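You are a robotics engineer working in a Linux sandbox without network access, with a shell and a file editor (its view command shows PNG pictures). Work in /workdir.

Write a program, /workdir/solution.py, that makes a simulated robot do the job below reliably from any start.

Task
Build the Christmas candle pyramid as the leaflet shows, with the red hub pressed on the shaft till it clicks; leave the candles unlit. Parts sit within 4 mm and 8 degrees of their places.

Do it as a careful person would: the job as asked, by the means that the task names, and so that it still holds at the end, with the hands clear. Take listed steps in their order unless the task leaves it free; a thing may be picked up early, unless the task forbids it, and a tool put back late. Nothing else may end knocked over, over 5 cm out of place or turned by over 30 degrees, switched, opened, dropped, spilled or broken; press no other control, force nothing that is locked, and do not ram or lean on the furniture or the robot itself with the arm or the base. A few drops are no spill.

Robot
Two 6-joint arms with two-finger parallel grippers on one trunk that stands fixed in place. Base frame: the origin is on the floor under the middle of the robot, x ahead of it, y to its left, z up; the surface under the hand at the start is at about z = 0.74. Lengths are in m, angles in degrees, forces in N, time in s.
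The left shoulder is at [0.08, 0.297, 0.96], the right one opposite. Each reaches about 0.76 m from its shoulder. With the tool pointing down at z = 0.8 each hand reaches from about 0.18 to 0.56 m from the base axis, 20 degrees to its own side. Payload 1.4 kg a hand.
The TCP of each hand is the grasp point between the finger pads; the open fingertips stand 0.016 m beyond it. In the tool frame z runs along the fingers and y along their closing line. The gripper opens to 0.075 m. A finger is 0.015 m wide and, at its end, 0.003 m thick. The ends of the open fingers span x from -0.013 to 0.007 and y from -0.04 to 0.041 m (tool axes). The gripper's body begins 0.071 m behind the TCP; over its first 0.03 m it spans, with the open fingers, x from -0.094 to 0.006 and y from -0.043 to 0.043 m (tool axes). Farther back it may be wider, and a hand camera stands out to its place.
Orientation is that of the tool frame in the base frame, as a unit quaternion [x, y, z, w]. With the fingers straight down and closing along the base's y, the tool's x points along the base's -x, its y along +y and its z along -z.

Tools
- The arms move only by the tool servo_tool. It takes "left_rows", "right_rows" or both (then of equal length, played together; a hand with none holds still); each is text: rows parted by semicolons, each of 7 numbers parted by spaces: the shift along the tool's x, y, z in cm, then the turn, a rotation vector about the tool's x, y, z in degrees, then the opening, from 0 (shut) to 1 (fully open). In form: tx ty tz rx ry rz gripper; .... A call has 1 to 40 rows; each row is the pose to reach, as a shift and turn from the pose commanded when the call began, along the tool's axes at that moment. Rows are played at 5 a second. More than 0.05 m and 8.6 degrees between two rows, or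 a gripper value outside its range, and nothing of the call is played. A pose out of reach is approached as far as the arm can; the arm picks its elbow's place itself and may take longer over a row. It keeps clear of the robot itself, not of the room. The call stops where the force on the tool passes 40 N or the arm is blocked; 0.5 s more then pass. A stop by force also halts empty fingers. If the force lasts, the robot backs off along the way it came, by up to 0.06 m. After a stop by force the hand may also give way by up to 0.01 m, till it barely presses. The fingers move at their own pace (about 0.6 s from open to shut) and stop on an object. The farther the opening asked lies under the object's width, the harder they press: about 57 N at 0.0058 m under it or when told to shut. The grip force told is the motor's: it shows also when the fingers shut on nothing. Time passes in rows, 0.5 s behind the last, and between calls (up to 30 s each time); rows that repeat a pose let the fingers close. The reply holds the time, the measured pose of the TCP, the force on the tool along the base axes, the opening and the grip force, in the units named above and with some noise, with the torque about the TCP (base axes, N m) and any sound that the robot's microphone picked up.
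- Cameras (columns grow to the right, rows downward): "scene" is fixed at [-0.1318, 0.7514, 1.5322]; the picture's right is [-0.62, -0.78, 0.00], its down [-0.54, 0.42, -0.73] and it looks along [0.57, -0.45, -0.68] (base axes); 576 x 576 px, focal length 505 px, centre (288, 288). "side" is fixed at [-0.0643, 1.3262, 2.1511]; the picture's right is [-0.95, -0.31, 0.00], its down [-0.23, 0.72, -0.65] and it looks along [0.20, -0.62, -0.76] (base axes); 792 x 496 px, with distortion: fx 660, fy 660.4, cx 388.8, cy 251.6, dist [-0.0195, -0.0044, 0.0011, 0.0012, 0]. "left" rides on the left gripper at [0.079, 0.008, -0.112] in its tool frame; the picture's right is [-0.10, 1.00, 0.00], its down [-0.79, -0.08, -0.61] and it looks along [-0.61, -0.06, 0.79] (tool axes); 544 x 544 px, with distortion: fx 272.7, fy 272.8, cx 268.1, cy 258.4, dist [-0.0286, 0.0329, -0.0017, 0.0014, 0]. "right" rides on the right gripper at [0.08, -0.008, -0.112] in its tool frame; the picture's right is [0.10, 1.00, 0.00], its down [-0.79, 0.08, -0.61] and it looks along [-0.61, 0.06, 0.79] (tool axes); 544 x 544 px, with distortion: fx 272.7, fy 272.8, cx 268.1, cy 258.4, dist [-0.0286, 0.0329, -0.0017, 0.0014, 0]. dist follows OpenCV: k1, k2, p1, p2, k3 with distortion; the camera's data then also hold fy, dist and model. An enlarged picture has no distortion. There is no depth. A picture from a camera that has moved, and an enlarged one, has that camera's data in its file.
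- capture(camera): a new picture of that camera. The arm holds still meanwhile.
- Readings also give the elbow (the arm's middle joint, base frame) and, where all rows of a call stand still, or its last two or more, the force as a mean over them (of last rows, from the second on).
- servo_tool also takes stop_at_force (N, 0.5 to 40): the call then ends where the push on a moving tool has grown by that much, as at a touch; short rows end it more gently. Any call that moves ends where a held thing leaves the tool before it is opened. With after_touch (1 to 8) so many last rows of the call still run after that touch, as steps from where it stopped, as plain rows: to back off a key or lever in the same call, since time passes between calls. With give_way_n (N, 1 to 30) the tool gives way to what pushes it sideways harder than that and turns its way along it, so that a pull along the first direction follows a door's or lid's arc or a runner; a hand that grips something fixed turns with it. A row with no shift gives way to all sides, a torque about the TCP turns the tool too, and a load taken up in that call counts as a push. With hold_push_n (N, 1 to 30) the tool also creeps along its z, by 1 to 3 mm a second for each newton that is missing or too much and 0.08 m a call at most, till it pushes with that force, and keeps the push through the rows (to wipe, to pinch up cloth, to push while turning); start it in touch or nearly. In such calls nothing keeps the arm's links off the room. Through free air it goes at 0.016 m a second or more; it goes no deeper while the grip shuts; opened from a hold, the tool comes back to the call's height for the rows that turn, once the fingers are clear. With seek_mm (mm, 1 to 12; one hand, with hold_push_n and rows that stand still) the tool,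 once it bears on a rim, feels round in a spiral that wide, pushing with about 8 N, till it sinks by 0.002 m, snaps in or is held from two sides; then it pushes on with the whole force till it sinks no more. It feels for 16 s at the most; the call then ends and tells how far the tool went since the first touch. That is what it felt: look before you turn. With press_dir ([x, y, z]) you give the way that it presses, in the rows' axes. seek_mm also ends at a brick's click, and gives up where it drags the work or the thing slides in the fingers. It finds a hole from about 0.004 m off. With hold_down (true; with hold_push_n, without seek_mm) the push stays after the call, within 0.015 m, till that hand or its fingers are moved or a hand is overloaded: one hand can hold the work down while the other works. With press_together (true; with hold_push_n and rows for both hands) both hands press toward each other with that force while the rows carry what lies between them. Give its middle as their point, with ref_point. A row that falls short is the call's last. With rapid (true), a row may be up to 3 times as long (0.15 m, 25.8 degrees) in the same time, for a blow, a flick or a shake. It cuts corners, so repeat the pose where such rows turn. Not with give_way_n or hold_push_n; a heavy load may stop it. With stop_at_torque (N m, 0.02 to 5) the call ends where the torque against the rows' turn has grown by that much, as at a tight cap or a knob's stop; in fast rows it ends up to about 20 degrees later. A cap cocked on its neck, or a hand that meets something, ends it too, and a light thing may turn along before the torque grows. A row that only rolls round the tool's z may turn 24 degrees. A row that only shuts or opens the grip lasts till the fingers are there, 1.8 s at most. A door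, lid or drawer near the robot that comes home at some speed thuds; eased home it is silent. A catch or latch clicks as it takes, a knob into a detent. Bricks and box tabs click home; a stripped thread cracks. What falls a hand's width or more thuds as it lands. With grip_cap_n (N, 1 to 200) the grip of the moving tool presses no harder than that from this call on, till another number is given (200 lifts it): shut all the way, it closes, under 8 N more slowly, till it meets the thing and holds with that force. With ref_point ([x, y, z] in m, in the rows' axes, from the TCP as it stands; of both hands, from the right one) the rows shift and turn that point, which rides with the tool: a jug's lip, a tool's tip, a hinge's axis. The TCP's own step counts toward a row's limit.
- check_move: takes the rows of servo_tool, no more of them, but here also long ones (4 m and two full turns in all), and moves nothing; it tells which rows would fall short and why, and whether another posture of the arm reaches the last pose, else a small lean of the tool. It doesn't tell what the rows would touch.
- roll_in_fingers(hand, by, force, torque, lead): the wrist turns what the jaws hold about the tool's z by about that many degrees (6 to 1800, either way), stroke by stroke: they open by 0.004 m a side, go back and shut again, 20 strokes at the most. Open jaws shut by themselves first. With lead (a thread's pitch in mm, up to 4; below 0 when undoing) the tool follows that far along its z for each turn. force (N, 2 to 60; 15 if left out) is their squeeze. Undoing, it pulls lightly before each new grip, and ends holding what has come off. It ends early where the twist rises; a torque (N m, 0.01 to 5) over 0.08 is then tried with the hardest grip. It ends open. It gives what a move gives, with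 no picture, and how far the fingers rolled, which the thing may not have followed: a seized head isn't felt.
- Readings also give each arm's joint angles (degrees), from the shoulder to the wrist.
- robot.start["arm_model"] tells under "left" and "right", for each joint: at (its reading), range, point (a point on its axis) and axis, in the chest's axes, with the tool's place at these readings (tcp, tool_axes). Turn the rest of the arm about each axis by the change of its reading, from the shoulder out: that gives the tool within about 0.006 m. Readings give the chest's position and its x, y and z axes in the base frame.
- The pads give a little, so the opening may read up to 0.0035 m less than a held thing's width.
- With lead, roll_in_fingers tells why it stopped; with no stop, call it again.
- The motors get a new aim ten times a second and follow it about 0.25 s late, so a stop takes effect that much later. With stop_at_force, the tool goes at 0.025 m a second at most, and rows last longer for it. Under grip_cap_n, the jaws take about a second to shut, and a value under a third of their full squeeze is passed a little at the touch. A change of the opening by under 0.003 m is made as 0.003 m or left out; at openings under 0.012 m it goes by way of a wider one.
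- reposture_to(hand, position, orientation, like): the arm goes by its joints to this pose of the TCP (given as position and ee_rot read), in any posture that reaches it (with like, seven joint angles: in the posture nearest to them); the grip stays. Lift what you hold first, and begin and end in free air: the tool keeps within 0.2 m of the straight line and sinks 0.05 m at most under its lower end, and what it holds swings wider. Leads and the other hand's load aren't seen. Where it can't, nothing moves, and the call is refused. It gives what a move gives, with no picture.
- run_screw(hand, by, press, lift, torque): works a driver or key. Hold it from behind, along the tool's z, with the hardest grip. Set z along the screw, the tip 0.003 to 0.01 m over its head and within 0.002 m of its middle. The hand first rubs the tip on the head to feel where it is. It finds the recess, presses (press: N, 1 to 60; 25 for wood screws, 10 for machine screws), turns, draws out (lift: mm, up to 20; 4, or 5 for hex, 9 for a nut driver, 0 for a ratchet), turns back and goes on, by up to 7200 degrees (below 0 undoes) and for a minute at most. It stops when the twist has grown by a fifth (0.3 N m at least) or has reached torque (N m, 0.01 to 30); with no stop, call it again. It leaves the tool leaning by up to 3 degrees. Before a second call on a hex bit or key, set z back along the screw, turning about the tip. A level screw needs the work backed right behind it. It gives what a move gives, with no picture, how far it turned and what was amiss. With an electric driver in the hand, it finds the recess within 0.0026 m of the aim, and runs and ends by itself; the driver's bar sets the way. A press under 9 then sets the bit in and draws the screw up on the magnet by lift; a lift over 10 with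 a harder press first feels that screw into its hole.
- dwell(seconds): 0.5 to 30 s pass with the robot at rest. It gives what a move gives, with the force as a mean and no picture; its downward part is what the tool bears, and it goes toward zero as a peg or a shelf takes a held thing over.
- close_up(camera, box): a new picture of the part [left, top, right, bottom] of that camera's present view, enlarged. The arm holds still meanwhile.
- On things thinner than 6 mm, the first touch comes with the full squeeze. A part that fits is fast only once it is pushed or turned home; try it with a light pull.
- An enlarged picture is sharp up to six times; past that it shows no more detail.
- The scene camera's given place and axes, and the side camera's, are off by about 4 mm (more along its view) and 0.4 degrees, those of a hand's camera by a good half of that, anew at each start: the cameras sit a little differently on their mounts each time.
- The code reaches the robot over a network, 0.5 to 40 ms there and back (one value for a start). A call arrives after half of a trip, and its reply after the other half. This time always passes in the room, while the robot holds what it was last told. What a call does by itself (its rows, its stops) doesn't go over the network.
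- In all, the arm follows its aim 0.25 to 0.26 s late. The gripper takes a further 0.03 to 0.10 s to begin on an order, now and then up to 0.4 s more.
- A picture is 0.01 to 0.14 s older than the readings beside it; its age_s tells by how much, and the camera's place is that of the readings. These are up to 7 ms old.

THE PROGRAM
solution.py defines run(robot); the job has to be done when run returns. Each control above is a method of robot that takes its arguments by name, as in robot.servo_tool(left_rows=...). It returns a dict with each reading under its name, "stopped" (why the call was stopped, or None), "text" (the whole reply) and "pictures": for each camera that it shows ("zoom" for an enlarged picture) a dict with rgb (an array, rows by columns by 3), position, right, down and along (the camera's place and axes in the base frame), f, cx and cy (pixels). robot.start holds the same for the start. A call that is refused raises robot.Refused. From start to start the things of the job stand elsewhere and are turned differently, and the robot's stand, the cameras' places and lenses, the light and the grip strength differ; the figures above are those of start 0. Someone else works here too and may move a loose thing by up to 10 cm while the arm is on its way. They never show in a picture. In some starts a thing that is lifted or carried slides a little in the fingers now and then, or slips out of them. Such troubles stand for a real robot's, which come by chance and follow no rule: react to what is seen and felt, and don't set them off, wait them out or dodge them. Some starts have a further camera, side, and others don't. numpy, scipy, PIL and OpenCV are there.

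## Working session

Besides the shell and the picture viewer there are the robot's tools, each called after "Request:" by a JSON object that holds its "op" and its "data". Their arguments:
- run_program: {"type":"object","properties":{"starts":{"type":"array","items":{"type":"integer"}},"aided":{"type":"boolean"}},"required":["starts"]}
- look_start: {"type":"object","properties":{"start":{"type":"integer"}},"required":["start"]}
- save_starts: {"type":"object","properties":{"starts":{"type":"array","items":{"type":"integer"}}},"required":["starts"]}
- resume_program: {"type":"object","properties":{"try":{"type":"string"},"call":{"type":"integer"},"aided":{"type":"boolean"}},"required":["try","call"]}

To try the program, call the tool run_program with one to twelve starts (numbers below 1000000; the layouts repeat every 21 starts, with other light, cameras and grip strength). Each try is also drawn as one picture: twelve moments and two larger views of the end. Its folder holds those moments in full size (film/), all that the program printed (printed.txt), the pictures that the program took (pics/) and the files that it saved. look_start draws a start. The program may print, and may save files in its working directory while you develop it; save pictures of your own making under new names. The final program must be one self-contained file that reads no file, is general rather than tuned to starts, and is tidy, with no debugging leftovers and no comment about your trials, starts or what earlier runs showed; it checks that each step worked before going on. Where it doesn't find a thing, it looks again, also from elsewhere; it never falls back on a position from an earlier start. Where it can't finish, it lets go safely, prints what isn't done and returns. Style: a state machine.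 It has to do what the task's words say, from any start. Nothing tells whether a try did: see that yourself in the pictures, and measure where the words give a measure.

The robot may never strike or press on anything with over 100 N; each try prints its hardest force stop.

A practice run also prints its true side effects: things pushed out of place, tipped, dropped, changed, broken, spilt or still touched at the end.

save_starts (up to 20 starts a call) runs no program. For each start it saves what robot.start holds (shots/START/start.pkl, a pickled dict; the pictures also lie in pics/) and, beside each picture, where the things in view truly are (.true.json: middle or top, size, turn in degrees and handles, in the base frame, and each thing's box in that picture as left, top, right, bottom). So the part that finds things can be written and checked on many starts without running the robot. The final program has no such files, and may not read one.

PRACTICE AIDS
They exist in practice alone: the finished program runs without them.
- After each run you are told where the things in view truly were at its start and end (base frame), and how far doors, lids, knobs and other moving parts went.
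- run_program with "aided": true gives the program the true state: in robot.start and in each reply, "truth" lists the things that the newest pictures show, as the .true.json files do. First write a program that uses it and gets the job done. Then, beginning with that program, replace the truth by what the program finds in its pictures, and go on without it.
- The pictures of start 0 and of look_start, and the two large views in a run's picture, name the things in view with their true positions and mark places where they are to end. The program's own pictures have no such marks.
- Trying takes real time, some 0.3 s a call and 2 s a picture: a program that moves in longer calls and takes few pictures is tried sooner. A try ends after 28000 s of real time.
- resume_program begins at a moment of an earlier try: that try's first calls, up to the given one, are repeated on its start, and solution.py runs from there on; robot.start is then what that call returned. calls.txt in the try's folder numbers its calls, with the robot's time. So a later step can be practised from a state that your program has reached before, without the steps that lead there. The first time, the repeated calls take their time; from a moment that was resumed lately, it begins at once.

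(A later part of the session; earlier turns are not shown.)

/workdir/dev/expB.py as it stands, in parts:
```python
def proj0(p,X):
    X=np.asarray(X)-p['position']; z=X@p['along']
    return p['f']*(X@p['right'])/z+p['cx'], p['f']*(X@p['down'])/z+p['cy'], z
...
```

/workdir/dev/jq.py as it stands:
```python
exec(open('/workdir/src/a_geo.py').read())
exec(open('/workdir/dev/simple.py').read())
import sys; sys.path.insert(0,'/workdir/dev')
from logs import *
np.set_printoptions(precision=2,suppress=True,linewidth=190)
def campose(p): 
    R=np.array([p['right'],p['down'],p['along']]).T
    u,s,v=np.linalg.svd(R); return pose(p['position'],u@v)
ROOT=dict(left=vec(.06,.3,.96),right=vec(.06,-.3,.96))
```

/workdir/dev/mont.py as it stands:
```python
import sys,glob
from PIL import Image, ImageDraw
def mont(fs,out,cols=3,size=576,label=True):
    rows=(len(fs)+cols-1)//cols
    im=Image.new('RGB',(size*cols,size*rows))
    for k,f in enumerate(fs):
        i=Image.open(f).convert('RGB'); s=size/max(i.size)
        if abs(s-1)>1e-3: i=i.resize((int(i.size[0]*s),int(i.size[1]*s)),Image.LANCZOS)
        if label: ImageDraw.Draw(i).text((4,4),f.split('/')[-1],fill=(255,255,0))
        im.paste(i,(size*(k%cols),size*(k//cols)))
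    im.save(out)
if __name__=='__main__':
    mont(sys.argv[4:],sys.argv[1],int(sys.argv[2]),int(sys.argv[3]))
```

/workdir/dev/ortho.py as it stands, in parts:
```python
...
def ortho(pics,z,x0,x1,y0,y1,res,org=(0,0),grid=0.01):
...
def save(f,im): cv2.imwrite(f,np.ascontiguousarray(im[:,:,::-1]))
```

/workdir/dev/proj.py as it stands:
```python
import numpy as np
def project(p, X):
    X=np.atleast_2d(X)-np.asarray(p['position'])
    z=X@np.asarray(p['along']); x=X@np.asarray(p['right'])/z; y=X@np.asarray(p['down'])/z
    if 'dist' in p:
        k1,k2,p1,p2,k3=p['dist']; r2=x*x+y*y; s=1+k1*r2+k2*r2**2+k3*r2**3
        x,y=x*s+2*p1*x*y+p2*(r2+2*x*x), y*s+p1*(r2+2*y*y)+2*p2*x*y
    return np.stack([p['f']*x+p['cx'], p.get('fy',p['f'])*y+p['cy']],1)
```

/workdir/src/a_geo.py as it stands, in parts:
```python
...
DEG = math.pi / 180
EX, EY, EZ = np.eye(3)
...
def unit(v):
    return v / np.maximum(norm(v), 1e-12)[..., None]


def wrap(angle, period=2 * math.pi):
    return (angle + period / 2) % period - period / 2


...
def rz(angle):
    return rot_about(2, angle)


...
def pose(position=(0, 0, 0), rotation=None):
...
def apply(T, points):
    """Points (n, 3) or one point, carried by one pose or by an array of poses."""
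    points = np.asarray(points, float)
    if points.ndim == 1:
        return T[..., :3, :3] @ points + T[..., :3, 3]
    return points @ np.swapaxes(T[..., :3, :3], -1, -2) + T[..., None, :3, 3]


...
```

View /workdir/tmp/a.png

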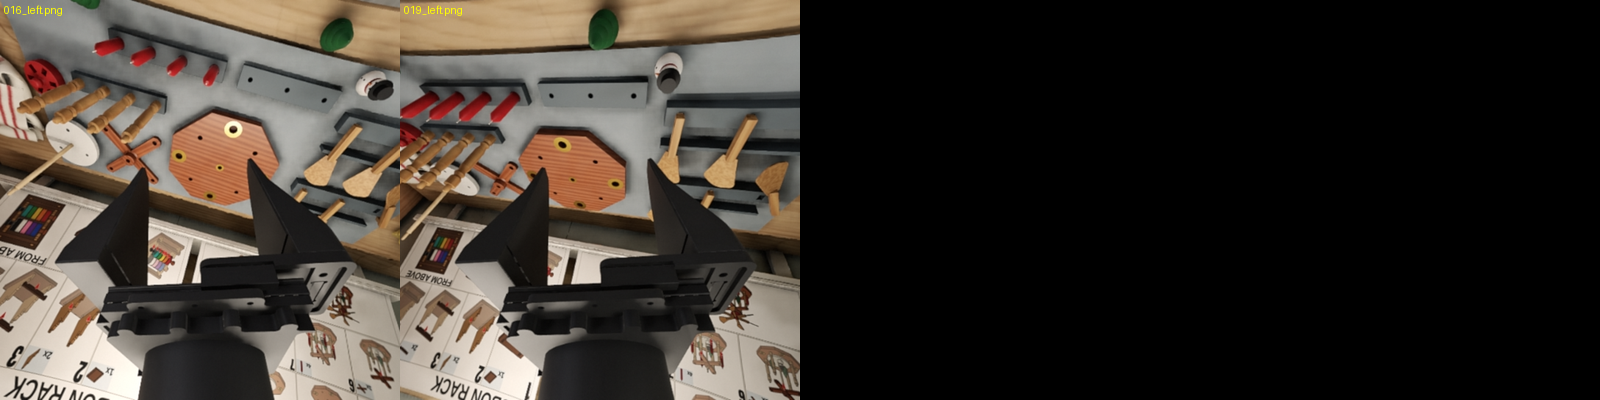

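```bash
cd /workdir; ls runs/009_start37/pics/*.png | xargs -n1 basename | tr '\n' ' '; head -8 runs/009_start37/calls.txt; ls runs/008_start9/pics/*.png | xargs -n1 basename | head -20 | tr '\n' ' '; head -12 runs/008_start9/calls.txt; ls runs/008_start9/pics/*.png | wc -l
```

```text
000_left.png 000_right.png 000_scene.png 000_side.png 006_scene.png 007_zoom.png 008_zoom.png 009_zoom.png 010_zoom.png 011_zoom.png 012_zoom.png 013_zoom.png 014_zoom.png 015_zoom.png 016_zoom.png 017_zoom.png 018_zoom.png 019_zoom.png 020_zoom.png 021_zoom.png 022_zoom.png 023_zoom.png 024_zoom.png 025_zoom.png 026_zoom.png 027_zoom.png 028_zoom.png 029_zoom.png 030_zoom.png 031_zoom.png 1 2.4 s servo_tool
2 5.1 s servo_tool
3 7.3 s servo_tool
4 10.0 s servo_tool
5 10.0 s capture
6 10.1 s close_up
7 10.1 s close_up
8 10.1 s close_up
000_left.png 000_right.png 000_scene.png 000_side.png 005_left.png 008_left.png 012_left.png 016_left.png 019_left.png 023_left.png 027_left.png 030_left.png 034_left.png 038_left.png 041_left.png 045_left.png 048_left.png 052_left.png 056_left.png 060_left.png 1 2.4 s servo_tool
2 3.7 s servo_tool
3 5.2 s servo_tool
4 5.2 s capture
5 7.3 s servo_tool
6 9.5 s servo_tool
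7 9.5 s capture
8 11.0 s servo_tool
9 12.7 s servo_tool
10 12.8 s capture
11 14.5 s servo_tool
12 16.2 s servo_tool
160xargs: basename: terminated by signal 13
```

```bash
cd /workdir; cat > dev/logs.py <<'E'
import pickle, glob, os, functools, numpy as np, cv2
def load(run):
    out=[]
    with open(f'{run}/log.pkl','rb') as f:
        while True:
            try: out.append(pickle.load(f))
            except (EOFError,pickle.UnpicklingError): break
    return out
@functools.lru_cache(None)
def numbers(run):
    return sorted({int(os.path.basename(f).split('_')[0]) for f in glob.glob(f'{run}/pics/*.png')})
def picfile(run,e,cam=None):
    cam=cam or list(e['r']['pictures'])[0]
    return f"{run}/pics/{numbers(run)[e['pic']]:03d}_{cam}.png"
def pic(run,e,cam=None):
    cam=cam or list(e['r']['pictures'])[0]
    p=dict(e['r']['pictures'][cam])
    p['rgb']=cv2.imread(picfile(run,e,cam))[:,:,::-1].copy()
    return p
E
python3 - <<'E'
exec(open('/workdir/dev/ortho.py').read())
run='runs/009_start37'; L=load(run)
P=[pic(run,e) for e in L if e['name']=='close_up']
o=ortho(P,0.763,-.24,.15,-.40,.42,0.00043,(0.57,0.01))
save('tmp/a.png',o)
E
```

```text
(no output)
```

View /workdir/tmp/a.png

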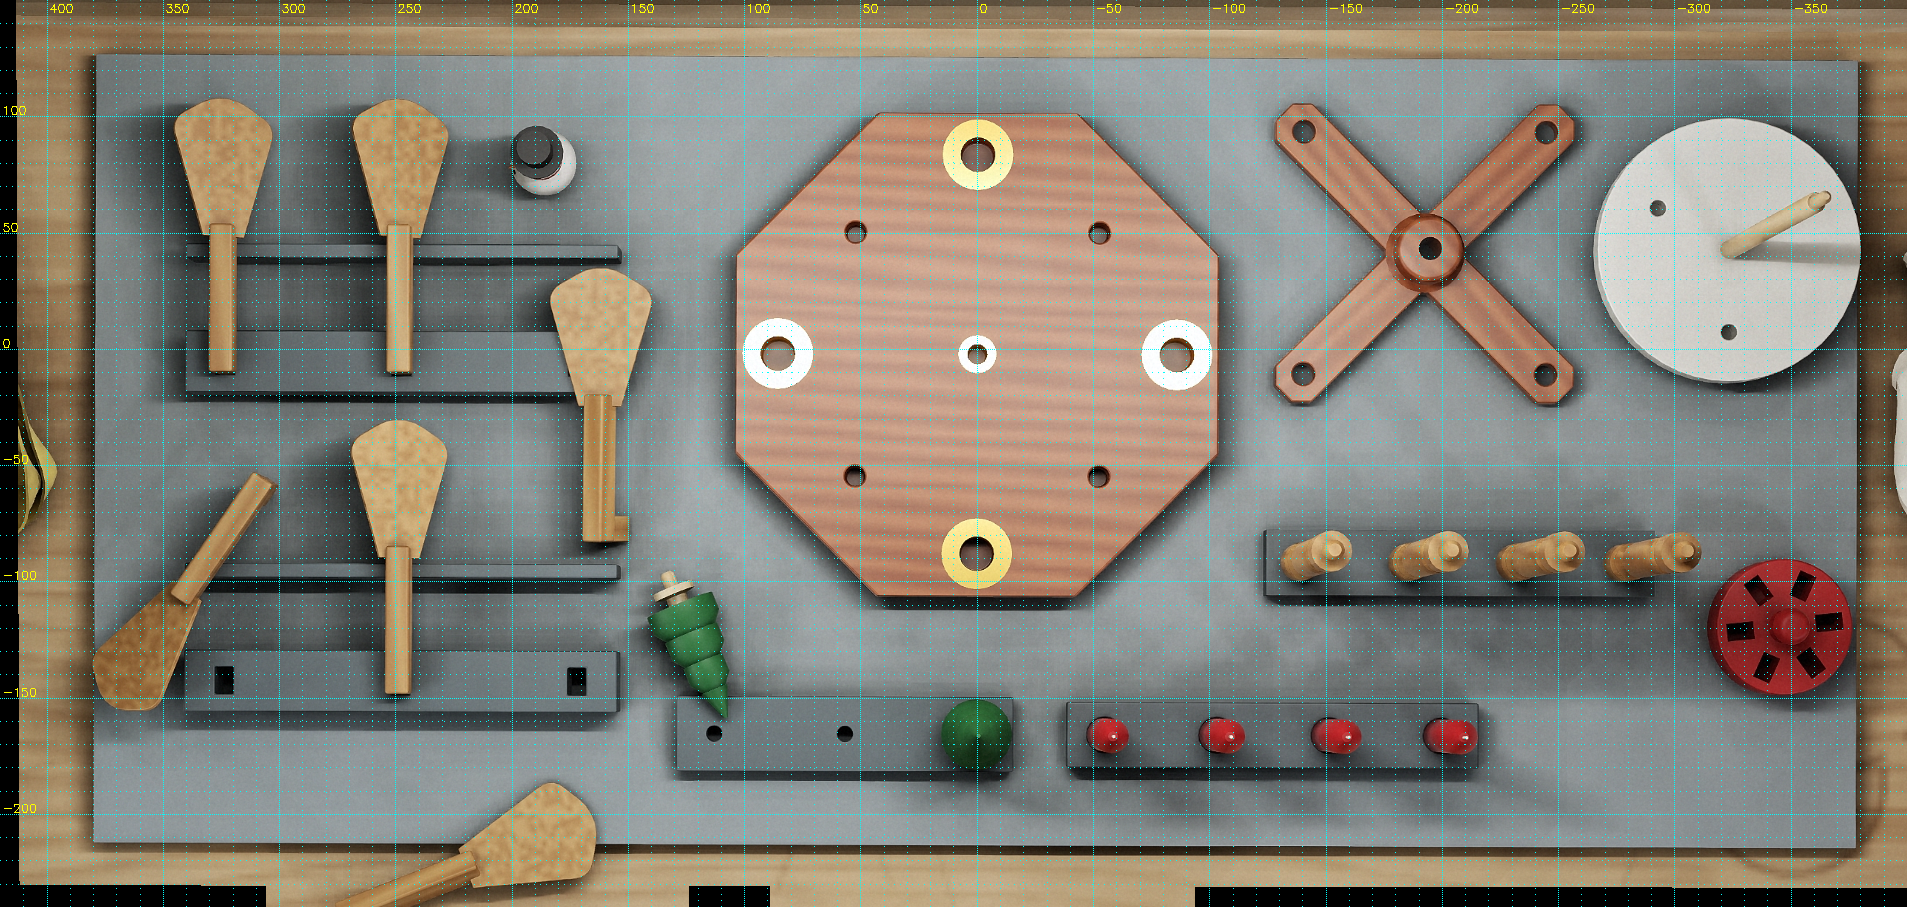

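```bash
cd /workdir; cat >> dev/ortho.py <<'E'
def elev(pics,base,h0,h1,w,res,axis=EZ):
    # view rectified on the plane through an axis, facing the camera
    base=np.asarray(base,float)
    def marg(p):
        uv=project(p,[base+axis*h0,base+axis*h1]); return min(uv.min(),(p['rgb'].shape[0]-uv).min())
    p=max(pics,key=marg)
    d=unit(base+axis*(h0+h1)/2-p['position']); side=unit(np.cross(d,axis))
    hs=np.arange(h1,h0,-res); ws=np.arange(-w,w,res)
    H,W=np.meshgrid(hs,ws,indexing='ij')
    uv=(project(p,(base+H[...,None]*axis+W[...,None]*side).reshape(-1,3))-.5).reshape(H.shape+(2,)).astype(np.float32)
    out=cv2.remap(p['rgb'],uv[...,0],uv[...,1],cv2.INTER_CUBIC)
    for z in np.arange(np.ceil(h0/.005)*.005,h1,.005):
        r=min(len(hs)-1,int(round((h1-z)/res))); big=abs(wrap(z,.01))<1e-6
        out[r,::(4 if big else 10)]=(0,255,255)
        if big: cv2.putText(out,'%d'%round(z*1000),(2,r-2),0,0.4,(255,255,0))
    for y in np.arange(-np.floor(w/.005)*.005,w,.005):
        c=min(len(ws)-1,int(round((y+w)/res))); out[::(3 if abs(y)<1e-6 else 8),c]=(0,255,255)
    print('elev',np.degrees(np.arcsin(-d@axis)))
    return out
def hcat(ims):
    h=max(i.shape[0] for i in ims)
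    return np.hstack([np.pad(i,((h-i.shape[0],0),(0,4),(0,0))) for i in ims])
E
python3 - <<'E'
exec(open('/workdir/dev/ortho.py').read())
run='runs/009_start13'; L=load(run)
P=[pic(run,e) for e in L if e['name']=='close_up']
K=pose((.571,.108,.749),rz(2*DEG))
r=0.00018
save('tmp/a.png',hcat([elev(P,(.488,-.033,.749),-.005,.15,.018,r),elev(P,apply(K,(-.162,-.053,0)),-.005,.09,.018,r),elev(P,(.351,.414,.749),-.01,.08,.025,r),elev(P,(.407,.158,.749),-.005,.08,.025,r),elev(P,apply(K,(-.116,-.341,0)),-.025,.08,.04,r),elev(P,(.623,-.082,.749),-.015,.04,.03,r)]))
save('tmp/b.png',hcat([elev(P,(.629,-.209,.749),-.035,.1,.07,r*1.5),elev(P,(.629,-.209,.749),.1,.19,.015,r)]))
E
python3 dev/mont.py tmp/c.png 4 400 $(ls runs/009_start13/pics/*zoom.png | tail -4)
```

```text
elev 28.85888191422148
elev 33.11619456011214
elev 45.90955435580685
elev 36.25341589770417
elev 27.084169881088933
elev 28.663320131754514
elev 25.793669444470858
elev 21.416452274158598
```

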